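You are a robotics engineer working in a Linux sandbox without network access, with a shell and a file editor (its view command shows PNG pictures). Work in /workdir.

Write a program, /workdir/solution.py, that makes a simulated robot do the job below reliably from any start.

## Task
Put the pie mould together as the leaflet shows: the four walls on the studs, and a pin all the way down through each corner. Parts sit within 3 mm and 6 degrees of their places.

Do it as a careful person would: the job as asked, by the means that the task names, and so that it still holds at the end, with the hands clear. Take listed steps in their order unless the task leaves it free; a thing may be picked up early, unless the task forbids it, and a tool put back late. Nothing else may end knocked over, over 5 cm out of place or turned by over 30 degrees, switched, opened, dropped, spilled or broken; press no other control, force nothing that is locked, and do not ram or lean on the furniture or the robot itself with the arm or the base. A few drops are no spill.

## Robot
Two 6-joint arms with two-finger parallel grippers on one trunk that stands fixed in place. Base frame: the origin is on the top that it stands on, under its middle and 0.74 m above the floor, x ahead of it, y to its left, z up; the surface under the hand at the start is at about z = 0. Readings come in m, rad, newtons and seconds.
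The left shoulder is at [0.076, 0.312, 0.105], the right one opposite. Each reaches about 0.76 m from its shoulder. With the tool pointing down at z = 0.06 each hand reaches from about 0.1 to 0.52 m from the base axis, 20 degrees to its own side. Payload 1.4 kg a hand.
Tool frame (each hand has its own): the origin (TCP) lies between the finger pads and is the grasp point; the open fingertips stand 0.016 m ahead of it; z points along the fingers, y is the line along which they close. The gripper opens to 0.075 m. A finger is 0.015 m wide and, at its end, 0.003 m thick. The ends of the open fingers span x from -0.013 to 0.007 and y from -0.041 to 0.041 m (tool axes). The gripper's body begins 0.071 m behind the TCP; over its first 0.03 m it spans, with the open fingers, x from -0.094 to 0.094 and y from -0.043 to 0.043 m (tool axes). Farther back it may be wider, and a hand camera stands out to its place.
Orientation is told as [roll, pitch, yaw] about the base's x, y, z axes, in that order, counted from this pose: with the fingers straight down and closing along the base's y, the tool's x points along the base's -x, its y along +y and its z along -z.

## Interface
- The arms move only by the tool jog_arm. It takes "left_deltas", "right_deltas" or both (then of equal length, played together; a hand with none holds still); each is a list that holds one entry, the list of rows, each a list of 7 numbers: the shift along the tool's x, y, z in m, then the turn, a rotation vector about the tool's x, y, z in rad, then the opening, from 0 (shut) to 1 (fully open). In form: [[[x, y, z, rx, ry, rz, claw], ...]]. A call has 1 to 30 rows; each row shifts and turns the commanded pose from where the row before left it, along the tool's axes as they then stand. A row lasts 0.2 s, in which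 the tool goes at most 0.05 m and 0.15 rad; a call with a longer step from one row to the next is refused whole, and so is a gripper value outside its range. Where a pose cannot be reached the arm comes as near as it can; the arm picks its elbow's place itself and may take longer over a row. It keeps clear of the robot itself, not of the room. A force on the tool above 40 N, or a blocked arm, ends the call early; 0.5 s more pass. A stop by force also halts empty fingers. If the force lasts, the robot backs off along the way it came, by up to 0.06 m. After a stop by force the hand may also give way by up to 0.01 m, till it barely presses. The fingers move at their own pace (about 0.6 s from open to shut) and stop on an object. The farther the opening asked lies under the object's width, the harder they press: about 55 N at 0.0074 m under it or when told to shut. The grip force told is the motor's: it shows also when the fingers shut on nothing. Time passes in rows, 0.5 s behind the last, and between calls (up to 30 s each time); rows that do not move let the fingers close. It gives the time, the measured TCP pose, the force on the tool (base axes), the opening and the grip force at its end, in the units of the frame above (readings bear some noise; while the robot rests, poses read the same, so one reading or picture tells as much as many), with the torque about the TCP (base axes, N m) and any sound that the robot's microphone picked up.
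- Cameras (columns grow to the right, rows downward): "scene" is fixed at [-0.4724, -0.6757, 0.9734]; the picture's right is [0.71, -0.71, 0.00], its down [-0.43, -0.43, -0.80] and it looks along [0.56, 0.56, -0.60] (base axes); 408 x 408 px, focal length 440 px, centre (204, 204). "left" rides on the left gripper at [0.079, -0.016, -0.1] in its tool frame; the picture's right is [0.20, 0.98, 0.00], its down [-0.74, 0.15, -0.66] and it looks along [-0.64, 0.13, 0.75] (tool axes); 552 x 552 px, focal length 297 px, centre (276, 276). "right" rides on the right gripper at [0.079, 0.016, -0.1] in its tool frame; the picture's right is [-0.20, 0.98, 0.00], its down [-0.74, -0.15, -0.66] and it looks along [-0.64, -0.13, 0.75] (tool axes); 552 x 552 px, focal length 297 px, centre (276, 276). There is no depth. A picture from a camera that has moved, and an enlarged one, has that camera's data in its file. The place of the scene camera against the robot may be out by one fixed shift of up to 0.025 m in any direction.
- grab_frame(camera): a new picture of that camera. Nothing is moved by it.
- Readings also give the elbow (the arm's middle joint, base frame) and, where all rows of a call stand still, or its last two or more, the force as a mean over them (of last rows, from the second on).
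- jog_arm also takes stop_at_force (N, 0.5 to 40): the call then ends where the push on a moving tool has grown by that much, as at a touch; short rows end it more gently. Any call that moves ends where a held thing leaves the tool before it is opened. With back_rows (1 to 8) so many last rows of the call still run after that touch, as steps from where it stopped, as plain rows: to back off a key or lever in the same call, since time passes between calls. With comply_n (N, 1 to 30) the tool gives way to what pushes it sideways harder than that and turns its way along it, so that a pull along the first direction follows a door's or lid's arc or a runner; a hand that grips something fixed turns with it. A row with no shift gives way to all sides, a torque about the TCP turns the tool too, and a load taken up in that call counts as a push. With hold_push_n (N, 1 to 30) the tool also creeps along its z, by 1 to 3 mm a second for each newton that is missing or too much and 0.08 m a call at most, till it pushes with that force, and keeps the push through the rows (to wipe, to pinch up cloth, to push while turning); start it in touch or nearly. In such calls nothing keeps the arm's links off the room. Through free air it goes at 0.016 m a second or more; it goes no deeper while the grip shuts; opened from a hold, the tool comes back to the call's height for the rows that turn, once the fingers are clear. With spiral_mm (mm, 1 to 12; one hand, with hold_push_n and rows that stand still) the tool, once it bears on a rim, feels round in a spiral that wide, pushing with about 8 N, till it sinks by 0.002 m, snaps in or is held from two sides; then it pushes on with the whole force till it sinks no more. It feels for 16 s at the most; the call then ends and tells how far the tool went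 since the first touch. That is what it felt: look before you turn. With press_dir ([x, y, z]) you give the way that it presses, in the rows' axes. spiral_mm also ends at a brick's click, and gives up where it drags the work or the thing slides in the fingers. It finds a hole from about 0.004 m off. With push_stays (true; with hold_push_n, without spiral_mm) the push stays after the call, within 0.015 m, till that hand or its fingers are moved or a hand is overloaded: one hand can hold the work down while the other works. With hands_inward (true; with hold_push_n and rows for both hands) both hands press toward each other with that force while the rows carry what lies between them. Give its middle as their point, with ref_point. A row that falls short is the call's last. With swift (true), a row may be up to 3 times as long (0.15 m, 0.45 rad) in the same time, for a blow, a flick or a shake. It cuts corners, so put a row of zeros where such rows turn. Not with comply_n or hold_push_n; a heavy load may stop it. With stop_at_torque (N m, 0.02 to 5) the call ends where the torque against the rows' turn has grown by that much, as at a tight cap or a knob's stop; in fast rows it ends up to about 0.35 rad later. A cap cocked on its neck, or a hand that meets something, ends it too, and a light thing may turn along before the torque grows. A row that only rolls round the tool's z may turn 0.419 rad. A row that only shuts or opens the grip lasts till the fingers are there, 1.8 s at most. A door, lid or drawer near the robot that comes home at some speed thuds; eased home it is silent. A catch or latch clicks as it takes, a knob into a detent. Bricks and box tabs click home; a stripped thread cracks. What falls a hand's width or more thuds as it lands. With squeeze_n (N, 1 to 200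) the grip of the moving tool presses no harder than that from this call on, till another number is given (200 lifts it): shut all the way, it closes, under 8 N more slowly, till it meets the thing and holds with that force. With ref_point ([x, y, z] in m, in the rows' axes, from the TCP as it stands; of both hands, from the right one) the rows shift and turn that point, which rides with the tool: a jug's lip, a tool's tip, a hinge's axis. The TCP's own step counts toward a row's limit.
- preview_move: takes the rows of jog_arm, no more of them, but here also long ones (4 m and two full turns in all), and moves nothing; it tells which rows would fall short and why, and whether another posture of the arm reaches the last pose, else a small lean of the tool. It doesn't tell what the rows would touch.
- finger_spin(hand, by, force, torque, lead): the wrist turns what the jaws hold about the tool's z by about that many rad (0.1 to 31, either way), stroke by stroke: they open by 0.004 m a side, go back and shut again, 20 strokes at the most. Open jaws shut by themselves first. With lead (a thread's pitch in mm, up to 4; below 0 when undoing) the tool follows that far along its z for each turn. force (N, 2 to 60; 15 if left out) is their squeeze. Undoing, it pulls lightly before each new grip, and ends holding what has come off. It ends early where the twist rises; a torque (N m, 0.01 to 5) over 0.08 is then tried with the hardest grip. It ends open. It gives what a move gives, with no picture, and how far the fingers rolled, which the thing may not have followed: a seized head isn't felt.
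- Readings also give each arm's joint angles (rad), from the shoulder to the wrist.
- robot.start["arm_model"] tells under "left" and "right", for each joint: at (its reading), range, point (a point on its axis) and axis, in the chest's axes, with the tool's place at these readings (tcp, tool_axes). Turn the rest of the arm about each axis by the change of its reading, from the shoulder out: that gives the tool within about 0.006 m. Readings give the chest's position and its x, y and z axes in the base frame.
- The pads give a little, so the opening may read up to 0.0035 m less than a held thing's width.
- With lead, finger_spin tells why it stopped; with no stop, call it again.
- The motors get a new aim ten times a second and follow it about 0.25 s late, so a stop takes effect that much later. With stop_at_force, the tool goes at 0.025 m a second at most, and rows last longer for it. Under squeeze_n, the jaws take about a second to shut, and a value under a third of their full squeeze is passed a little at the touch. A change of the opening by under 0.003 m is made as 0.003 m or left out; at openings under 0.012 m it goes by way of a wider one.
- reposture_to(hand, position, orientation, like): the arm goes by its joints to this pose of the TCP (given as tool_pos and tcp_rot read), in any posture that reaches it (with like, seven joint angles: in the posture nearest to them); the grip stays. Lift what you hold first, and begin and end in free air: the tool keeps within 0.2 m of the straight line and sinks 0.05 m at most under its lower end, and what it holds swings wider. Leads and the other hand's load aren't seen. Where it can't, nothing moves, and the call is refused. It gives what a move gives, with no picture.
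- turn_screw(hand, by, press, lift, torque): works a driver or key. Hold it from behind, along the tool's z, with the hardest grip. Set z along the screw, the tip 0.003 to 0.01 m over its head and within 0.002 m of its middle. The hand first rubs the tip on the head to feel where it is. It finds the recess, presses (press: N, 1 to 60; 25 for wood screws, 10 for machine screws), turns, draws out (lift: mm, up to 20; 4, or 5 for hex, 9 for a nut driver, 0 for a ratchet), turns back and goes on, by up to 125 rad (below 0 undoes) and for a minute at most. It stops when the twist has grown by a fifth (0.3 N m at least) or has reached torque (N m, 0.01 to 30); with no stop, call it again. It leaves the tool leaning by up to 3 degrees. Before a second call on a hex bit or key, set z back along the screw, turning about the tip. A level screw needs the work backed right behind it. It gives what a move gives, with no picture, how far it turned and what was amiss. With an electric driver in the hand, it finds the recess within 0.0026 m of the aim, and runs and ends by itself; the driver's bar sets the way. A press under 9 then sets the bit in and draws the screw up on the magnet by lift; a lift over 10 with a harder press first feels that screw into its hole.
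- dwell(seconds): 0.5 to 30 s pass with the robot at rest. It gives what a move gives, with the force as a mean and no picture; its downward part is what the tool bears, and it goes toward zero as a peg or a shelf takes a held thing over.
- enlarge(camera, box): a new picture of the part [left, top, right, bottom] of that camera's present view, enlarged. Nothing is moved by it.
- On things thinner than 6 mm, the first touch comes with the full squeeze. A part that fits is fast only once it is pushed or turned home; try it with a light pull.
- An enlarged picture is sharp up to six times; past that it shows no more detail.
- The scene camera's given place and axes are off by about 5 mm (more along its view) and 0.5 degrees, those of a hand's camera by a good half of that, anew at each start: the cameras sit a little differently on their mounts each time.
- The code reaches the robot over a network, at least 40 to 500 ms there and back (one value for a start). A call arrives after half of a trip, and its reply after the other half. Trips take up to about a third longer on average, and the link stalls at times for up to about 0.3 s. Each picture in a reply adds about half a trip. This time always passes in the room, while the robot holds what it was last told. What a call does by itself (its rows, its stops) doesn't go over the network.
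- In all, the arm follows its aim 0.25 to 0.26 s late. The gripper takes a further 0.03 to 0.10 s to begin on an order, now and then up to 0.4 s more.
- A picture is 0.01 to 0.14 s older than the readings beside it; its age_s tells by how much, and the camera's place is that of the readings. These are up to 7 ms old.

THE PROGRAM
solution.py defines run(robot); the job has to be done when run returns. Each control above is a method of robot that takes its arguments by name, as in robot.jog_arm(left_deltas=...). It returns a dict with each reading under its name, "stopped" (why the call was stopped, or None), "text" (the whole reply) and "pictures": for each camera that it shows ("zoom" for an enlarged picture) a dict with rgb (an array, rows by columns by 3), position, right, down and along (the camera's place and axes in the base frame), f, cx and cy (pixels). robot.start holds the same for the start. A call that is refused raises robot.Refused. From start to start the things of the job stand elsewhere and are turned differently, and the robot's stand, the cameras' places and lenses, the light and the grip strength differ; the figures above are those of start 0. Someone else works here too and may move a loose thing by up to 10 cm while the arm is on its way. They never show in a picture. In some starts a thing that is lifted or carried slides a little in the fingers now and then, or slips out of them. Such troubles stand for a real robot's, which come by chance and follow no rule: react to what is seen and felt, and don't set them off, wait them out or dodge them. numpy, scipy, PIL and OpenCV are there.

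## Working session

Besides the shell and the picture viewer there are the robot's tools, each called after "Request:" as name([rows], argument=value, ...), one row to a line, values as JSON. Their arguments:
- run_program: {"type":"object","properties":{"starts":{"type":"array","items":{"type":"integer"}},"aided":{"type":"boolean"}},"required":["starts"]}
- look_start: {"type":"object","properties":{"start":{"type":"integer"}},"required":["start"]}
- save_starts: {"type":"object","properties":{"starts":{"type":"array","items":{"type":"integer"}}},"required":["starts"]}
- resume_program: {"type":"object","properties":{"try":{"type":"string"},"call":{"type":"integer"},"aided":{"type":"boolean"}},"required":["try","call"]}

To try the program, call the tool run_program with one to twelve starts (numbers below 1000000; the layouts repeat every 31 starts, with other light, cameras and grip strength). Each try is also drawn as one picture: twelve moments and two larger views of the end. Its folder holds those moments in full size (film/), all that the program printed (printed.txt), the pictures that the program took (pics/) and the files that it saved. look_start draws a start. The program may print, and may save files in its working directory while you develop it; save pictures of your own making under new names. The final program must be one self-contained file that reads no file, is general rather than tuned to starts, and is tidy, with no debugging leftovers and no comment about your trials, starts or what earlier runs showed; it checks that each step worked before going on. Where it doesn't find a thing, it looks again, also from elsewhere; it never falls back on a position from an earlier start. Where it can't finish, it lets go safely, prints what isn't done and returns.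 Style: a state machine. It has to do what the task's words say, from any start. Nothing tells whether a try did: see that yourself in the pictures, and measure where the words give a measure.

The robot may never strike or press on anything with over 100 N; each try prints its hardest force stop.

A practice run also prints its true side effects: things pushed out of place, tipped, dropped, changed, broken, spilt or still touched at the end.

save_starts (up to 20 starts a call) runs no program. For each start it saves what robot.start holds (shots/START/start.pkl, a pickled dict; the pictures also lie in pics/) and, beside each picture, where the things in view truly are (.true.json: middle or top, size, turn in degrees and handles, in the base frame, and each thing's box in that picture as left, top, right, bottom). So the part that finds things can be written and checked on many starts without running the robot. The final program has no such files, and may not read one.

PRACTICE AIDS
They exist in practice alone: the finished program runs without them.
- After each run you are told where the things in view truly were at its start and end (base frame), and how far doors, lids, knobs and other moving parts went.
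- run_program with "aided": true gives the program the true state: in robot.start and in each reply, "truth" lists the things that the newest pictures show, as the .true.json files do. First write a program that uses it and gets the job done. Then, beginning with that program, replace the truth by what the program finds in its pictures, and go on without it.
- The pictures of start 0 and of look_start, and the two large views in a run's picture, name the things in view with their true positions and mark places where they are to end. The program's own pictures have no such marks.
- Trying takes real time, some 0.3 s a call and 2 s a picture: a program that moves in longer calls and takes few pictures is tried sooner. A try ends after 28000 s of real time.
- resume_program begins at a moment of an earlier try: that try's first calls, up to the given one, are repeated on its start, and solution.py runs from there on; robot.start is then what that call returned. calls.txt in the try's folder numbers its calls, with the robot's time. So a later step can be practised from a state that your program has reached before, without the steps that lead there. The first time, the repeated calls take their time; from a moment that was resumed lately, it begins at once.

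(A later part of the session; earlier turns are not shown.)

```bash
cd /workdir && wc -l src/*.py dev/*.py && cat src/a_geom.py src/b_shapes.py
```

```text
   189 src/a_geom.py
   208 src/b_shapes.py
   272 src/c_vision.py
   138 src/d_filter.py
   165 src/e_rig.py
   299 src/f_scene.py
   344 src/g_plan.py
   379 src/h_job.py
    48 dev/b2.py
    19 dev/bundle.py
    21 dev/bundle0.py
    19 dev/cal1.py
     8 dev/cal2.py
    12 dev/cal3.py
    51 dev/cal4.py
    21 dev/cover.py
    72 dev/dbg.py
    19 dev/f1.py
    18 dev/f2.py
    12 dev/floor0.py
    14 dev/hand1.py
    37 dev/kin0.py
    55 dev/lib.py
    29 dev/m1.py
    24 dev/mock.py
     7 dev/ov.py
    23 dev/p2.py
    25 dev/p3.py
    49 dev/p4.py
    18 dev/p5.py
    13 dev/p6.py
    87 dev/plib.py
    50 dev/probe_lib.py
     9 dev/rec.py
    26 dev/s1.py
    23 dev/s2.py
    16 dev/t1.py
    12 dev/t10.py
    11 dev/t11.py
    17 dev/t12.py
    19 dev/t13.py
    10 dev/t14.py
    30 dev/t2.py
    28 dev/t3.py
    20 dev/t4.py
    39 dev/t5.py
    34 dev/t6.py
     8 dev/t7.py
    22 dev/t8.py
    15 dev/t9.py
    12 dev/tr.py
   159 dev/vis0.py
    20 dev/wall1.py
    18 dev/wall2.py
  3293 total
"""Put the pie mould together: the long walls, the short walls, then a pin through each corner.

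The hand cameras find the parts by matching outline models to the edges in their pictures. One
Kalman filter keeps the parts' poses together with the arms' joint errors and the cameras' mounts,
so every look also corrects the arms. A planner picks the hand, the grip and a clear way. The state
machine at the end of the file does the job and checks each step by eye. Units: m and rad, but part
drawings are in mm.
"""
from dataclasses import dataclass
from functools import lru_cache
from itertools import combinations, permutations, product

import cv2
import numpy as np
from scipy.optimize import linear_sum_assignment
from scipy.spatial.distance import cdist
from scipy.spatial.transform import Rotation

MM, DEG = 1e-3, np.pi / 180
X, Y, Z = range(3)


# ------------------------------------------------------------------ poses (4 x 4, may be stacked)

def shift(x=0.0, y=0.0, z=0.0):
    T = np.zeros(np.broadcast(x, y, z).shape + (4, 4)) + np.eye(4)
    T[..., X, 3], T[..., Y, 3], T[..., Z, 3] = x, y, z
    return T


def turn(axis, angle):
    i, j = (axis + 1) % 3, (axis + 2) % 3
    T = np.zeros(np.shape(angle) + (4, 4)) + np.eye(4)
    T[..., i, i] = T[..., j, j] = np.cos(angle)
    T[..., j, i], T[..., i, j] = np.sin(angle), -np.sin(angle)
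    return T


def pose(rotation, position):
    T = shift(*position)
    T[:3, :3] = rotation.as_matrix()
    return T


def from_twist(twist):
    return pose(Rotation.from_rotvec(twist[3:]), twist[:3])


def to_twist(T):
    return np.r_[T[:3, 3], Rotation.from_matrix(T[:3, :3]).as_rotvec()]


def inv(T):
    return np.linalg.inv(T)


def norm(v):
    return np.linalg.norm(v, axis=-1)


def apply(T, points):
    return points @ np.swapaxes(T[..., :3, :3], -1, -2) + T[..., None, :3, 3]


def adjoint(T):
    R = T[:3, :3]
    return np.block([[R, np.cross(T[:3, 3], R.T).T], [np.zeros((3, 3)), R]])


def transfer(cov, T):
    """The covariance of a twist in the frame T, told in the frame that T is given in."""
    return adjoint(T) @ cov @ adjoint(T).T


def heading(T):
    return np.arctan2(T[Y, X], T[X, X])


def spread(mm, degrees):
    """Covariance of a twist from its standard deviations (one number or three each)."""
    return np.diag(np.r_[np.full(3, MM) * mm, np.full(3, DEG) * degrees] ** 2)


# ------------------------------------------------------------------ the robot's build

SIDES = {'left': 1, 'right': -1}
SHOULDER = (0.06, 0.3, 0.1052)
LINKS = [(Z, (0.02, 0, 0)), (Y, (0, 0, 0.264)), (Y, (-0.06, 0, 0.245)),
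         (Y, (0, 0, 0.0741)), (X, (0, 0, 0)), (Z, (0.044, 0, 0.1662))]
JOINT_LOW = np.array([-2.58, -1.535, 0.035, -1.535, -1.535, -2.059])
JOINT_HIGH = np.array([2.58, 2.059, 3.054, 1.535, 1.535, 2.059])
FULL_OPENING = 0.075
TOOL_DOWN = turn(Y, np.pi)
MOUNTS = {'left': from_twist((0.0786, -0.0164, -0.1004, -0.5996, -0.4879, 1.3036)),
          'right': from_twist((0.0786, 0.0162, -0.0992, -0.5151, -0.632, 1.6895))}

# Sections of a finger in the tool frame: z, least x, greatest x, thickness (mm).
FINGER = np.array([(16, -3, 4, 2), (11, -9, 4.5, 2.5), (0, -17, 5, 3.5), (-14, -31, 5, 6),
                   (-32, -52, 6, 13), (-41, -75, 6, 18), (-46, -94, 7, 22), (-66, -94, 7, 26)])
PALM = np.array([(-94, 8), (-48, 48), (-92, -66)])


def joint_frames(side, q):
    """The frames of the six joints and, last, of the tool."""
    frames = [shift(SHOULDER[X], SHOULDER[Y] * side, SHOULDER[Z])]
    for i, (axis, link) in enumerate(LINKS):
        frames.append(frames[-1] @ turn(axis, q[..., i]) @ shift(*link))
    return frames


def forward(side, q):
    return joint_frames(side, q)[-1]


def inverse(side, T):
    """Joint angles for tool poses; NaN where they are out of reach."""
    upper, fore, wrist = (norm(np.array(LINKS[i][1])) for i in (1, 2, 3))
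    crank = np.arctan2(-LINKS[2][1][X], LINKS[2][1][Z])
    w = T[..., :3, 3] - T[..., :3, :3] @ LINKS[5][1] - np.multiply(SHOULDER, (1, side, 1))
    swing = np.arctan2(w[..., Y], w[..., X])
    M = turn(Z, -swing) @ T
    pitch = np.arctan2(M[..., X, Z], M[..., Z, Z]) % (2 * np.pi)
    out = norm(w[..., :2]) - LINKS[0][1][X] - wrist * np.sin(pitch)
    up = w[..., Z] - wrist * np.cos(pitch)
    cosine = (out ** 2 + up ** 2 - upper ** 2 - fore ** 2) / (2 * upper * fore)
    bend = np.arccos(np.where(abs(cosine) < 1, cosine, np.nan))
    lean = np.arctan2(out, up) - np.arctan2(fore * np.sin(bend), upper + fore * np.cos(bend))
    return np.stack([swing, lean, bend + crank, pitch - lean - bend - crank,
                     -np.arcsin(np.clip(M[..., Y, Z], -1, 1)),
                     np.arctan2(M[..., Y, X], M[..., Y, Y])], -1)


def joint_room(q):
    """How far the nearest joint is from its limit; below 0 where there is no such posture."""
    room = np.minimum(q - JOINT_LOW, JOINT_HIGH - q)
    room[..., 2] -= 0.45
    return np.nan_to_num(room.min(-1), nan=-1.0)


def finger_balls(opening):
    """Balls (x, y, z, radius) that fill the two fingers, in the tool frame."""
    balls = []
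    for z in (15, 11, 6, 0, -7, -14, -22, -31, -40, -52):
        low, high, thick = (np.interp(-z, -FINGER[:, 0], FINGER[:, i]) for i in (1, 2, 3))
        count = max(2, int((high - low) / (thick + 7)) + 1)
        for x, side in product(np.linspace(low + thick / 2, high - thick / 2, count), (-1, 1)):
            balls.append((x, side * (opening / MM + thick) / 2, z, thick / 2))
    return np.array(balls) * MM


def body_balls(side):
    """Balls that fill the gripper's body and the camera on its stalk, in the tool frame."""
    palm = [(x, y, -79, 15) for x in (-81, -56, -31, -6) for y in (-35, -12, 12, 35)]
    motor = [(-44, 0, z, 33) for z in (-110, -138, -166)] + [(-83, 0, -105, 18)]
    camera = [(x, -0.2 * side * x, -112, 7) for x in (5, 25, 45, 62)] + [(86, -18 * side, -108, 20)]
    return np.array(palm + motor + camera) * MM


def hand_balls(side, opening):
    return np.vstack([finger_balls(opening), body_balls(side)])


def hand_pieces(opening):
    """Corner points of convex pieces that make up the fingers and the palm."""
    pieces = [np.array(list(product(*PALM))) * MM]
    for side, pair in product((-1, 1), zip(FINGER, FINGER[1:])):
        pieces.append(MM * np.array([(x, side * (opening / MM / 2 + y), z) for z, low, high, thick
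                                     in pair for x in (low, high) for y in (0, thick)]))
    return pieces


def carry(T, balls):
    """Balls moved by one or more poses."""
    centres = apply(T, balls[..., :3])
    return np.concatenate([centres, np.broadcast_to(balls[..., 3:], centres.shape[:-1] + (1,))], -1)


UPPER_ARM = np.array([(0, 0, z, 46) for z in range(0, 265, 44)]) * MM
FOREARM = np.array([(-60, 0, z, 36) for z in range(0, 246, 35)]) * MM
WRIST = np.array([(0, y, 0, 38) for y in (-22, 22)] + [(x, 0, 74, 38) for x in (-45, -75)]) * MM
LINK_BALLS = len(UPPER_ARM) + len(FOREARM) + len(WRIST)


def arm_balls(side, q, hand):
    """Balls that fill the whole arm in postures q, given those of its hand in the tool frame."""
    frames = joint_frames(side, q)
    links = [carry(frames[i] @ turn(Y, q[..., i]), balls)
             for i, balls in ((1, UPPER_ARM), (2, FOREARM), (3, WRIST))]
    return np.concatenate(links + [carry(frames[-1], hand)], -2)


# ------------------------------------------------------------------ drawings of the things

class Shape:
    """Solids (for hiding and collisions) and points along the edges that a camera may see."""

    def __init__(self, step):
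        self.step = step * MM
        self.boxes, self.rods, self._edges = [], [], []

    def edge(self, points, directions, radius=0.0):
        """With a radius, the points lie on a rod's axis and stand for one side of its outline."""
        self._edges.append(np.c_[points * MM, np.broadcast_to(directions, points.shape),
                                 np.full((len(points), 2), (radius * MM, len(self._edges)))])

    def line(self, a, b, radius=0.0):
        a, b = np.array(a, float), np.array(b, float)
        count = max(1, int(norm(b - a) * MM / self.step + 0.37))
        self.edge(a + np.outer((np.arange(count) + 0.5) / count, b - a), (b - a) / norm(b - a), radius)

    def circle(self, centre, axis, size, count=14, radius=0.0):
        rim = turn(axis, np.arange(count) * 2 * np.pi / count + 0.1)[:, :3]
        self.edge(centre + size * rim[..., (axis + 1) % 3], rim[..., (axis + 2) % 3], radius)

    def box(self, *spans, edges=True):
        spans = np.sort(np.array(spans, float))
        self.boxes.append(spans.T * MM)
        for a, b in combinations(np.array(list(product(*spans))), 2):
            if edges and (a != b).sum() == 1 and norm(b - a) > 3.3:
                self.line(a, b)

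    def rod(self, centre, axis, span, radius, ends=(0, 1), count=14):
        tips = np.array([centre, centre], float)
        tips[:, axis] = span
        self.rods.append((axis, tips * MM, radius * MM))
        self.line(*tips, radius)
        self.line(*tips, -radius)
        for end in ends:
            self.circle(tips[end], axis, radius, count)

    def finish(self):
        """Drop the edges that lie inside or flush with a solid, and derive the collision data."""
        rows = np.vstack(self._edges)
        points, along = rows[:, :3], rows[:, 3:6]
        across = np.roll(along, 1, 1), np.roll(along, 2, 1)
        filled = sum(self.holds(points + 2e-4 * (i * across[0] + j * across[1])).astype(int)
                     for i, j in product((-1, 1), repeat=2))
        rows = rows[(rows[:, 6] != 0) | (abs(along).max(1) < 1 - 1e-9) | (filled % 2 == 1)]
        self.points, self.along, self.radius = rows[:, :3], rows[:, 3:6], rows[:, 6]
        self.group = rows[:, 7].astype(int)
        self.bounds = np.array(self.boxes + [tips + np.outer((-r, r), np.arange(3) != axis)
                                             for axis, tips, r in self.rods])
        self.extent = np.array([self.bounds[:, 0].min(0), self.bounds[:, 1].max(0)])
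        self.corners = np.array(list(product(*self.extent.T)))
        self.balls = np.c_[self.points, abs(self.radius)][::2]
        return self

    def holds(self, points):
        inside = np.zeros(len(points), bool)
        for low, high in self.boxes:
            inside |= ((points > low) & (points < high)).all(1)
        for axis, (low, high), radius in self.rods:
            inside |= ((points[:, axis] > low[axis]) & (points[:, axis] < high[axis])
                       & (norm(np.delete(points - low, axis, 1)) < radius))
        return inside

    def outline(self, eye):
        sideways = np.cross(self.along, eye - self.points)
        return self.points + sideways * (self.radius / (norm(sideways) + 1e-12))[:, None]

    def hides(self, eye, points, skin=1.2e-4):
        """Which of the points the solids hide from the eye."""
        rays = np.where(abs(points - eye) < 1e-9, 1e-9, points - eye)
        hidden = np.zeros(len(points), bool)

        def crossed(enter, leave):
            return (enter < leave) & (enter < 1) & (leave > 0)

        def through(low, high, ray):
            a, b = (low + skin - eye) / ray, (high - skin - eye) / ray
            return np.minimum(a, b), np.maximum(a, b)

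        enter, leave = through(*self.extent, rays)
        near = np.flatnonzero(crossed(enter.max(1), leave.min(1)))
        if len(near) == 0:
            return hidden
        for low, high in self.boxes:
            enter, leave = through(low, high, rays[near])
            hidden[near] |= crossed(enter.max(1), leave.min(1))
        for axis, (low, high), radius in self.rods:
            flat, off = np.delete(rays[near], axis, 1), np.delete(eye - low, axis)
            square, mixed = (flat ** 2).sum(1), flat @ off
            root = np.sqrt(np.maximum(mixed ** 2 - square * (off @ off - (radius - skin) ** 2), 0))
            enter, leave = through(low, high, rays[near])
            hidden[near] |= crossed(np.maximum((-mixed - root) / square, enter[:, axis]),
                                    np.minimum((-mixed + root) / square, leave[:, axis]))
        return hidden

    def distance(self, points, solids=slice(None)):
        bounds = self.bounds[solids]
        beyond = np.maximum(bounds[:, 0] - points[:, None], points[:, None] - bounds[:, 1])
        return (norm(np.maximum(beyond, 0)) + np.minimum(beyond.max(-1), 0)).min(1)


class Assembly:
    """A body and those that are fixed to it, taken as one shape."""
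    outline = Shape.outline

    def __init__(self, base, parts):
        self.members = [(base.shape, np.eye(4))] + [(part.shape, part.local) for part in parts]
        self.step = base.shape.step
        self.points = np.vstack([apply(T, shape.points) for shape, T in self.members])
        self.along = np.vstack([shape.along @ T[:3, :3].T for shape, T in self.members])
        self.radius = np.concatenate([shape.radius for shape, _ in self.members])
        self.group = np.concatenate([shape.group + 100 * i for i, (shape, _) in enumerate(self.members)])

    def hides(self, eye, points):
        return np.any([shape.hides(apply(inv(T), eye[None])[0], apply(inv(T), points))
                       for shape, T in self.members], 0)


QUADRANTS = list(product((-1, 1), repeat=2))
PLATE_TOP, STUD_TOP, BOARD_TOP, POST_TOP = 6.5, 17.0, 12.0, 42.0
WALL_TOP, FLANGE_WIDTH, HOLE_OUT, KNUCKLE_OUT = 62.2, 17.1, 9.3, 6.1
CORNER, POSTS = (98.5, 43.0), ((-40, 35), (-80, 85.3))
PIN_TIP, PIN_COLLAR, PIN_SEAT = -67.0, -14.3, 81.5


def floor_shape():
    shape = Shape(5)
    shape.box((-116.2, 116.2), (-59.3, 59.3), (0, PLATE_TOP))
    shape.box((-89.1, 89.1), (-33.7, 33.7), (PLATE_TOP, 9.5))
    for (i, j), (x, y) in product(QUADRANTS, ((60, 46.1), (101.7, 16))):
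        shape.rod((i * x, j * y, 0), Z, (PLATE_TOP, STUD_TOP - 2.5), 2.9, ends=())
        shape.circle((i * x, j * y, STUD_TOP), Z, 2.0, 8)
    return shape.finish()


def wall_shape(length, flange, hole, knuckle, knuckle_span, step):
    """x runs along the wall, y outward to the flange, z up from its foot; lengths are halves."""
    shape = Shape(step)
    shape.box((-length, length), (-1.1, 0.3), (0, WALL_TOP - 1.5))
    shape.box((-flange, flange), (0, FLANGE_WIDTH), (0, 2.7))
    shape.rod((0, 0.4, WALL_TOP - 1.5), X, (1 - length, length - 1), 1.55, ends=())
    for i in (-1, 1):
        for z in (0, 2.7):
            shape.circle((i * hole, HOLE_OUT, z), Z, 3.8)
        shape.rod((i * knuckle, KNUCKLE_OUT, 0), Z, knuckle_span, 6, count=18)
        shape.circle((i * knuckle, KNUCKLE_OUT, knuckle_span[1]), Z, 4.3)
        shape.box((i * (knuckle - 11.6), i * (knuckle - 4)), (-0.2, 3.4), knuckle_span)
    return shape.finish()


def pin_shape():
    """The origin is the ring's middle, z points up the pin and y through the ring."""
    shape = Shape(3)
    shape.rod((0, 0, 0), Z, (PIN_TIP + 3, PIN_COLLAR), 2, ends=())
    shape.rod((0, 0, 0), Z, (PIN_COLLAR, PIN_COLLAR + 3), 5.1)
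    for radius in (-1.95, 1.95):
        shape.circle((0, 0, 0), Y, 9.9, 24, radius)
    for i in (-1, 1):
        shape.box((i * 8.5, i * 11.3), (-1.5, 1.5), (-4, 4), edges=False)
        shape.box((-4, 4), (-1.5, 1.5), (i * 8.5, i * 11.3), edges=False)
    return shape.finish()


def board_shape(hand):
    """A board with two rails and two posts; the two boards are mirror images."""
    shape = Shape(8)
    shape.box((-145, 145), (-130, 130), (0, BOARD_TOP))
    shape.box((62.6, 70), (-75, 75), (BOARD_TOP, 24))
    shape.box((-53.9, -46.5), (-81.3 * hand, -29.3 * hand), (BOARD_TOP, 24))
    for x, y in POSTS:
        shape.rod((x, y * hand, 0), Z, (BOARD_TOP, POST_TOP), 11)
    return shape.finish()


def leaflet_shape():
    """The leaflet's face, leaning back toward x, with z up along it."""
    shape = Shape(14)
    shape.box((0, 3), (-210, 210), (0, 297))
    shape.box((3, 40), (-210, 210), (0, 297), edges=False)
    return shape.finish()


FLOOR, PIN, LEAFLET = floor_shape(), pin_shape(), leaflet_shape()
LEAFLET_REST = shift(z=5 * MM) @ turn(Y, 28 * DEG)
BOARDS = {hand: board_shape(hand) for hand in (1, -1)}
LONG_WALL = wall_shape(89.2, 81.9, 60, CORNER[X], (0, 29.9), 4)
SHORT_WALL = wall_shape(34.4, 26.4, 16, CORNER[Y], (31, 62), 3)
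WALLS = (LONG_WALL, SHORT_WALL)


def wall_slots(headings, out):
    return turn(Z, np.array(headings) * DEG) @ shift(0, (out - KNUCKLE_OUT) * MM, PLATE_TOP * MM)


# Where the parts belong in the mould floor's frame, and where the pins wait in a board's frame.
SLOTS = {LONG_WALL: wall_slots((0, 180), CORNER[Y]), SHORT_WALL: wall_slots((90, 270), CORNER[X]),
         PIN: shift(*(np.array(QUADRANTS) * CORNER * MM).T, PIN_SEAT * MM)}
STANDS = {shape: shift(*(np.array(POSTS) * (1, hand) * MM).T, (BOARD_TOP - PIN_TIP) * MM) @ turn(Z, np.pi / 2)
          for hand, shape in BOARDS.items()}
# The points of a part that are lined up on its way down, and those that show that it sits.
AIM_POINTS = {LONG_WALL: np.array([(-75, HOLE_OUT, 0), (75, HOLE_OUT, 0), (0, 0, 30)]) * MM,
              SHORT_WALL: np.array([(-25, HOLE_OUT, 0), (25, HOLE_OUT, 0), (0, 0, 35)]) * MM,
              PIN: np.array([(0, 0, PIN_TIP), (0, 0, -40)]) * MM}
SEAT_POINTS = {**AIM_POINTS, PIN: np.array([(0, 0, PIN_COLLAR)]) * MM}
```

```bash
cd /workdir && cat src/g_plan.py
```

```text
# ------------------------------------------------------------------ ways to hold the parts

@dataclass(eq=False)
class Grip:
    """The tool's pose in a part's frame. Only an upright grip can put the part in its place."""
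    pose: np.ndarray
    opening: float
    cost: float
    upright: bool = False
    grounded: bool = False  # the fingertips go down until they touch what the part lies on
    width: float = 3 * MM

    @property
    def doubt(self):
        """How far a part may be off in this grip; flat pads leave it free in their plane only."""
        loose = spread((2.5, 1.5, 4), (7, 4, 3)) if self.grounded else spread((2.5, 0.7, 2.5), (0.6, 3, 0.6))
        return transfer(loose, self.pose)


def tool_on(point, fingers, closing, lean):
    """A tool pose in a part's frame (mm), leaning by so many degrees in the plane of its pads."""
    axes = np.transpose([np.cross(closing, fingers), closing, fingers])
    return pose(Rotation.from_matrix(axes), np.multiply(point, MM)) @ turn(Y, lean * DEG)


def wall_grips(shape, places):
    """By the rim from above; for a lying wall, by the flange or from foot to rim."""
    grips, tip = [], shift(z=-16 * MM)
    for x, way in product(places, (-1, 1)):
        for lean, depth, opening in product((15, 0, -15, -30, -45), (26, 19), (0.034, 0.018)):
            T = tool_on((x, 0.4, WALL_TOP - depth * np.cos(lean * DEG)), (0, 0, -1), (0, way, 0), lean)
            cost = abs(x) / 60 + abs(lean) / 45 + (26 - depth) / 20 + (0.034 - opening) * 50
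            grips.append(Grip(T @ tip, opening, cost, upright=True))
        for lean in (0, -20):
            T = tool_on((x, 4.5, 1.5), (0, -1, 0), (0, 0, way), lean)
            grips.append(Grip(T @ tip, 0.024, abs(x) / 60 + abs(lean) / 30))
        for side, roll, depth, lean in product((-1, 1), (0, 5, 10), (0, 3, 6), (0, -20)):
            T = tool_on((x, 0.8 + side * depth, WALL_TOP), (0, side, 0), (0, 0, way), lean)
            rim = shift(x * MM, 0, WALL_TOP * MM)
            T = rim @ turn(X, side * roll * DEG) @ shift(z=-WALL_TOP * MM / 2) @ inv(rim) @ T
            cost = 0.6 + abs(x) / 60 + abs(lean) / 30 + (6 - depth) / 6 + abs(roll - 5 * (side + 1)) / 20
            grips.append(Grip(T @ tip, FULL_OPENING, cost, grounded=True, width=WALL_TOP * MM))
    return [grip for grip in grips if knuckle_room(shape, grip) > 3.5 * MM]


def knuckle_room(shape, grip):
    balls = carry(grip.pose, np.vstack([finger_balls(grip.opening), finger_balls(grip.width)]))
    return (shape.distance(balls[:, :3], [2, 3, 5, 6]) - balls[:, 3]).min()


def pin_grips():
    """By the ring from above; for a lying pin, by the shaft."""
    grips = []
    for way, lean in product((-1, 1), (15, 0, -15, -30, -45)):
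        T = tool_on((0, 0, 0), (0, 0, -1), (0, way, 0), lean) @ shift(2.5 * MM, 0, -8.5 * MM)
        grips.append(Grip(T, 0.026, abs(lean) / 45 + 0.5 * (lean > 0), upright=True))
    for way, side, lean, depth in product((-1, 1), (-1, 1), (0, -20), (-1, 1)):
        T = tool_on((0, side * depth, -27), (0, side, 0), (way, 0, 0), lean) @ shift(z=-16 * MM)
        grips.append(Grip(T, 0.03, abs(lean) / 30 + (1 - depth) / 4, grounded=True))
    return grips


GRIPS = {LONG_WALL: wall_grips(LONG_WALL, (-40, -20, 0, 20, 40)),
         SHORT_WALL: wall_grips(SHORT_WALL, (-14, -7, 0, 7, 14)), PIN: pin_grips()}


# ------------------------------------------------------------------ planning

REST = np.array([0.8, -0.5, 1.85, 1.45, 0, 0])
POLE_RADIUS, LINK_MARGIN, ROUTE_MARGIN = 0.055, 0.012, 0.025
STAND_OFF, RELEASE = 0.05, 0.02
SPINS = turn(Z, np.arange(0, 360, 30) * DEG)
DETOUR, SPUN = 10.0, 5.0  # costs of a new grip on the way, and of a ring that isn't as in the leaflet
LIFT = {LONG_WALL: 0.055, SHORT_WALL: 0.055, PIN: 0.065}
HOVER = {LONG_WALL: 0.07, SHORT_WALL: 0.08, PIN: 0.085}


def mirrored(arm, q):
    return q * (arm.side, 1, 1, 1, arm.side, arm.side)


def is_spun(shape, place):
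    return shape is PIN and abs(np.sin(heading(place))) > 0.1


def backed(T, *shares):
    """The tool drawn back along its fingers by shares of the stand-off, along a new first axis."""
    return np.array([T @ shift(z=-share * STAND_OFF) for share in shares])


def ball_gaps(balls, others):
    """For each of the balls, the distance to the nearest of the others."""
    low, high = (others[:, :3] - others[:, 3:]).min(0), (others[:, :3] + others[:, 3:]).max(0)
    gaps = norm(balls[..., :3] - np.clip(balls[..., :3], low, high)) - balls[..., 3]
    near = gaps < 0.05
    gaps[near] = (cdist(balls[near][:, :3], others[:, :3]) - others[:, 3]).min(1) - balls[near][:, 3]
    return gaps


def body_gaps(balls, bodies):
    """For each of the balls, the distance to the table or the nearest of the bodies."""
    gaps = balls[..., Z] - balls[..., 3]
    for body in bodies:
        own = apply(inv(body.pose), balls[..., :3].reshape(-1, 3)).reshape(balls[..., :3].shape)
        distance = norm(own - np.clip(own, *body.shape.extent))
        near = distance - balls[..., 3] < 0.04
        distance[near] = body.shape.distance(own[near])
        gaps = np.minimum(gaps, distance - balls[..., 3])
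    return gaps


def strain(postures):
    """Cost of going through postures (first axis) near the joints' limits."""
    room = np.maximum(joint_room(postures).min(0), 0)
    return np.where(room > 0.005, 1.5 * np.exp(-room / 0.1) + 6 * np.exp(-room / 0.012), np.inf)


def squeeze(gap, least):
    """Cost of passing so near to something."""
    return np.where(gap > least, 2 * np.exp(-np.maximum(gap - least, 0) / 0.004), np.inf)


@dataclass
class Step:
    """Which arm takes which part, by which grip, to which slot."""
    cost: float
    part: Body
    slot: int
    arm: Arm
    grip: Grip


class Planner:
    """Chooses grips, places and viewpoints, and finds free ways between postures."""

    def __init__(self, scene):
        self.scene, self.rig, self.rng = scene, scene.rig, scene.rng

    def gaps(self, arm, postures, hand, bodies, others=None):
        """For each posture, how far arm and hand are from the bodies, the robot and other balls."""
        balls = arm.balls(postures, hand)
        balls[:, :LINK_BALLS, 3] += LINK_MARGIN
        upper, balls = balls[:, :len(UPPER_ARM)], balls[:, len(UPPER_ARM):]
        gaps = np.minimum(body_gaps(balls, bodies), norm(balls[..., :2]) - balls[..., 3] - POLE_RADIUS)
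        if others is not None:
            gaps = np.minimum(gaps, ball_gaps(balls, others))
        hand = balls[:, LINK_BALLS - len(UPPER_ARM)::2, None]
        own = norm(hand[..., :3] - upper[:, None, :, :3]) - hand[..., 3] - UPPER_ARM[:, 3]
        return np.minimum(gaps.min(1), own.min((1, 2), initial=1))

    def volume(self, arm, postures=None):
        """Balls that fill an arm, as it stands or in any of the postures."""
        balls = arm.balls(arm.q[None] if postures is None else postures, arm.hand())
        balls[:, :LINK_BALLS, 3] += LINK_MARGIN
        return balls.reshape(-1, 4)

    def route(self, arm, goal):
        """Postures that lead to the goal through free air."""
        start, hand, others = self.rig.aimed(arm), arm.hand(), self.volume(self.rig.other(arm))
        bodies, ends = self.scene.besides(arm.load), np.array([start, goal])
        tools, end_gaps = forward(arm.side, ends), self.gaps(arm, ends, hand, bodies, others)
        nodes = np.vstack([
            *inverse(arm.side, np.array([shift(z=0.04) @ tools, shift(z=0.09) @ tools, tools @ shift(z=-0.06)])),
            ends - (0, 0.3, 0, 0, 0, 0), np.where((1, 0, 0, 0, 1, 1), ends, REST), mirrored(arm, REST),
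            np.linspace(start, goal, 40) + self.rng.normal((0, -0.3, 0, 0, 0, 0), 0.35, (40, 6))])
        nodes = nodes[joint_room(nodes) > 0.03]
        nodes = np.vstack([ends, nodes[self.gaps(arm, nodes, hand, bodies, others) > ROUTE_MARGIN]])
        lengths = cdist(*[nodes * (3, 3, 2.5, 1.5, 1.5, 0.8)] * 2)

        @lru_cache(None)
        def is_free(i, j):
            postures = np.linspace(nodes[i], nodes[j], int(lengths[i, j] / 0.08) + 3)
            away = norm(forward(arm.side, postures)[:, None, :3, 3] - tools[:, :3, 3])
            margin = np.minimum(ROUTE_MARGIN, (0.8 * end_gaps - 0.001 + 0.2 * away).min(1))
            return (self.gaps(arm, postures, hand, bodies, others) > margin).all()

        paths = [(0, *stops, 1) for count in range(3) for stops in permutations(range(2, len(nodes)), count)]
        for path in sorted(paths, key=lambda path: lengths[path[:-1], path[1:]].sum()):
            if all(is_free(i, j) for i, j in zip(path, path[1:])):
                return nodes[list(path[1:])]
        raise Setback(f'the {arm.name} arm has no free way')

    def _passage(self, arm, tools, openings, least, bodies):
        """Cost of each of several ways, each given by tool poses along the first axis."""
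        postures = arm.solve(tools)
        costs = strain(postures)
        for opening in set(openings[costs < np.inf]):
            these = np.flatnonzero((costs < np.inf) & (openings == opening))
            gaps = self.gaps(arm, postures[:, these].reshape(-1, 6), hand_balls(arm.side, opening), bodies)
            gaps = gaps.reshape(len(tools), -1).min(0)
            costs[these] += squeeze(gaps, least[these]) * np.where(least[these] > 0, 1, 0.2)
        return costs

    def pick_costs(self, arm, part, at):
        """For each of the part's grips, the cost of picking it up from this pose."""
        grips = GRIPS[part.shape]
        tools = at @ np.array([grip.pose for grip in grips])
        ways = np.array([*backed(tools, 0, 0.5, 1), shift(z=LIFT[part.shape]) @ tools])
        least = np.array([-1.5 * MM if grip.grounded else 1.5 * MM for grip in grips])
        openings = np.array([grip.opening for grip in grips])
        costs = self._passage(arm, ways, openings, least, self.scene.besides(part))
        # The hand's camera stands to one side of the fingers, and should see a wall's flange.
        blind = [grip.upright and part.shape in WALLS and grip.pose[Y, Y] * arm.side > 0 for grip in grips]
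        costs += np.array([grip.cost for grip in grips]) + 0.2 * np.array(blind)
        return np.where(tools[:, Z, Z] < -0.5, costs, np.inf)

    def put_costs(self, arm, part, holds, places):
        """Costs of putting a part at places, with the tool at holds in its frame (broadcast)."""
        tools = places @ holds
        size, tools = tools.shape[:-2], tools.reshape(-1, 4, 4)
        ways, each = np.array([*backed(tools, 0, 1), shift(z=HOVER[part.shape]) @ tools]), np.ones(len(tools))
        return self._passage(arm, ways, RELEASE * each, 2 * MM * each, self.scene.besides(part)).reshape(size)

    def slot_costs(self, arm, part, slot, holds):
        """The least cost for each of the holds, and the part's pose in the floor's frame for it."""
        places = SLOTS[part.shape][slot] @ (SPINS if part.shape is PIN else SPINS[:1])
        costs = self.put_costs(arm, part, holds[:, None], self.scene.floor.pose @ places)
        costs += np.array([SPUN * is_spun(part.shape, place) for place in places])
        return costs.min(1), places[costs.argmin(1)]

    def grip_costs(self, arm, part, slot):
        """For each of the part's grips, the cost of putting it into the slot."""
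        grips = GRIPS[part.shape]
        upright = np.array([grip.upright for grip in grips])
        costs = np.full(len(grips), np.inf)
        costs[upright] = self.slot_costs(arm, part, slot, np.array([grip.pose for grip in grips])[upright])[0]
        return costs

    def steps(self, parts, slots):
        """For each part and slot the possible steps, cheapest first; some need a new grip on the way."""
        grips, steps = GRIPS[parts[0].shape], {pair: [] for pair in product(parts, slots)}
        detours = np.array([DETOUR if grip.upright else DETOUR + 3 for grip in grips])
        for arm in self.rig.arms:
            puts = {slot: np.minimum(self.grip_costs(arm, parts[0], slot), detours) for slot in slots}
            picks = {part: self.pick_costs(arm, part, part.pose) for part in parts}
            for (part, slot), own in steps.items():
                own += [Step(cost, part, slot, arm, grip)
                        for cost, grip in zip(picks[part] + puts[slot], grips) if cost < np.inf]
                own.sort(key=lambda step: step.cost)
        return steps

    def next_step(self, parts, slots):
        """Share the slots out among the parts, and begin with the easiest."""
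        steps = self.steps(parts, slots)
        table = np.array([[min([99] + [step.cost for step in steps[part, slot]]) for slot in slots]
                          for part in parts])
        i, j = min(zip(*linear_sum_assignment(table)), key=lambda pair: table[pair])
        for step in steps[parts[i], slots[j]][:12]:
            if step.grip.upright or self.meeting(step, step.grip.pose):
                return step
        raise Setback(f'no hand can get at the {NAMES[parts[i].shape]}')

    def meeting(self, step, hold):
        """A posture in which the step's arm can pass the part on, and the other hand's grip for it."""
        giver, taker, part = step.arm, self.rig.other(step.arm), step.part
        giving = hand_balls(giver.side, step.grip.width)
        leaving = np.vstack([carry(hold, giving),
                             *carry(backed(hold, 0, 0.4), hand_balls(giver.side, step.grip.width + 0.012))])
        postures = self.rng.uniform(JOINT_LOW, JOINT_HIGH, (60000, 6))
        places = giver.pose_at(postures) @ inv(hold)
        near = (abs(places[:, :3, 3] - (0.34, 0, 0.2)) < (0.14, 0.22, 0.1)).all(1)
        postures, places = postures[near], places[near]
        effort = strain(giver.solve(backed(places @ hold, 0, 1))) + 5 * places[:, Z, 3]
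        options = []
        for grip, put in zip(GRIPS[part.shape], self.grip_costs(taker, part, step.slot)):
            if grip.upright:
                way = backed(grip.pose, 0, 0.4, 1)
                taking = np.vstack([carry(way, hand_balls(taker.side, gap)) for gap in (grip.opening, grip.width)])
                cost = grip.cost + min(put, DETOUR) + squeeze(ball_gaps(taking, leaving).min(), 4 * MM)
                if cost < np.inf:
                    costs = cost + effort + strain(taker.solve(places @ way[:, None]))
                    options += [(costs[i], i, grip) for i in np.argsort(costs)[:12] if costs[i] < np.inf]
        bodies, laden = self.scene.besides(part), np.vstack([giving, carry(inv(hold), part.shape.balls)])
        for _, i, grip in sorted(options, key=lambda option: option[0])[:150]:
            own, theirs = giver.solve(backed(places[i] @ hold, 0, 1)), taker.solve(backed(places[i] @ grip.pose, 0, 1))
            taking = hand_balls(taker.side, grip.opening)
            gaps = [self.gaps(giver, own, laden, bodies, taker.balls(theirs[0], taking)[:LINK_BALLS]),
                    self.gaps(taker, theirs, taking, bodies, giver.balls(own[0], giving)[:LINK_BALLS])]
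            if np.min(gaps) > 0.03:
                return postures[i], grip
        return None

    def free_posts(self, step):
        pins = [pin.pose[:3, 3] for pin in self.scene.every(PIN) if pin is not step.part]
        posts = [T for board in self.scene.every(*STANDS) for T in board.pose @ STANDS[board.shape]]
        return np.reshape([T @ SPINS for T in posts if all(norm(T[:3, 3] - pin) > 0.02 for pin in pins)], (-1, 4, 4))

    def free_spots(self, step):
        """Poses in which the held part could rest on the table or a board."""
        part, hold = step.part, inv(step.part.local)
        rests = [resting(part.shape, tilt) for tilt in (0, *TILTS[part.shape], -TILTS[PIN][0])]
        rest = min(rests, key=lambda T: (T @ hold)[Z, Z])
        x, y, angle = self.rng.uniform((0.17, -0.42, 0), (0.5, 0.42, 2 * np.pi), (3000, 3)).T
        places = shift(x, y) @ turn(Z, angle) @ rest
        for board in self.scene.every(*STANDS):
            on = (abs(apply(inv(board.pose) @ places, part.shape.corners)[..., :2]) < 0.12).all((1, 2))
            places[on, Z, 3] += board.pose[Z, 3] + BOARD_TOP * MM
        places = places[strain(step.arm.solve(places @ hold)[None]) < 0.5]
        nudges = [inv(rest) @ shift(0.012 * i, 0.012 * j, 5 * MM) @ rest for i, j in QUADRANTS]
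        around = np.insert(np.vstack([apply(T, part.shape.points[::12]) for T in nudges]), 3, 0, 1)
        return places[body_gaps(carry(places, around), self.scene.besides(part)).min(1) > 2 * MM][:60]

    def spare_place(self, step):
        """Where to put the held part down, if possible so that a new grip can take it to its slot."""
        part = step.part
        puts = {arm: self.grip_costs(arm, part, step.slot) for arm in self.rig.arms}
        for offer in [self.free_posts] * (part.shape is PIN) + [self.free_spots]:
            places = offer(step)
            costs = self.put_costs(step.arm, part, inv(part.local), places)
            for i in np.flatnonzero(costs < 1.5):
                anew = min((self.pick_costs(arm, part, places[i]) + puts[arm]).min() for arm in puts)
                costs[i] += min(anew, 2 * DETOUR) - 3 * DETOUR
            if (costs < np.inf).any():
                return places[costs.argmin()]
        raise Setback(f'there is no room to put the {NAMES[part.shape]} down')

    def viewpoint(self, arm, bodies, points, keep_off=None, shun=()):
        """A posture from which the arm's camera best tells where the bodies are around the points."""
        other = self.rig.other(arm)
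        around, down, roll, up, far = self.rng.uniform((0, 105, 0, 10, 0.17), (360, 170, 360, 28, 0.38), (5000, 5)).T
        cameras = (shift(*points.mean(0)) @ turn(Z, around * DEG) @ turn(Y, down * DEG) @ shift(z=-far)
                   @ turn(Z, roll * DEG) @ turn(X, -up * DEG))
        postures = arm.solve(cameras @ inv(arm.camera.local))
        usable = joint_room(postures) > 0.04
        for place in shun:
            usable &= norm(cameras[:, :3, 3] - place) > 0.12
        postures = postures[usable]
        travel = norm((postures - arm.q) * (1, 1, 1, 0.7, 0.7, 0.4))
        order = np.argsort(travel + self.rng.uniform(0, 2, len(travel)))[:250]
        gaps = self.gaps(arm, postures[order], arm.hand(), self.scene.besides(arm.load), self.volume(other, keep_off))
        known = [np.linalg.inv(spread(4, 4)) + 0.3 * told * (other.load is not None)
                 for told in self.scene.foresee(other, other.q, bodies)]
        levers = [np.concatenate([np.tile(np.eye(3), (len(points), 1, 1)),
                                  np.cross(apply(inv(body.pose), points)[:, None], np.eye(3))], 2) for body in bodies]

        def doubt(i):
            told = self.scene.foresee(arm, postures[i], bodies)
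            variances = [np.einsum('nij,jk,nik', J, np.linalg.inv(a + b), J) for J, a, b in zip(levers, known, told)]
            return np.sqrt(variances).sum() * (1 + 0.08 * travel[i])

        order = order[gaps > 0.035][:45]
        return postures[min(order, key=doubt)] if len(order) else None
```

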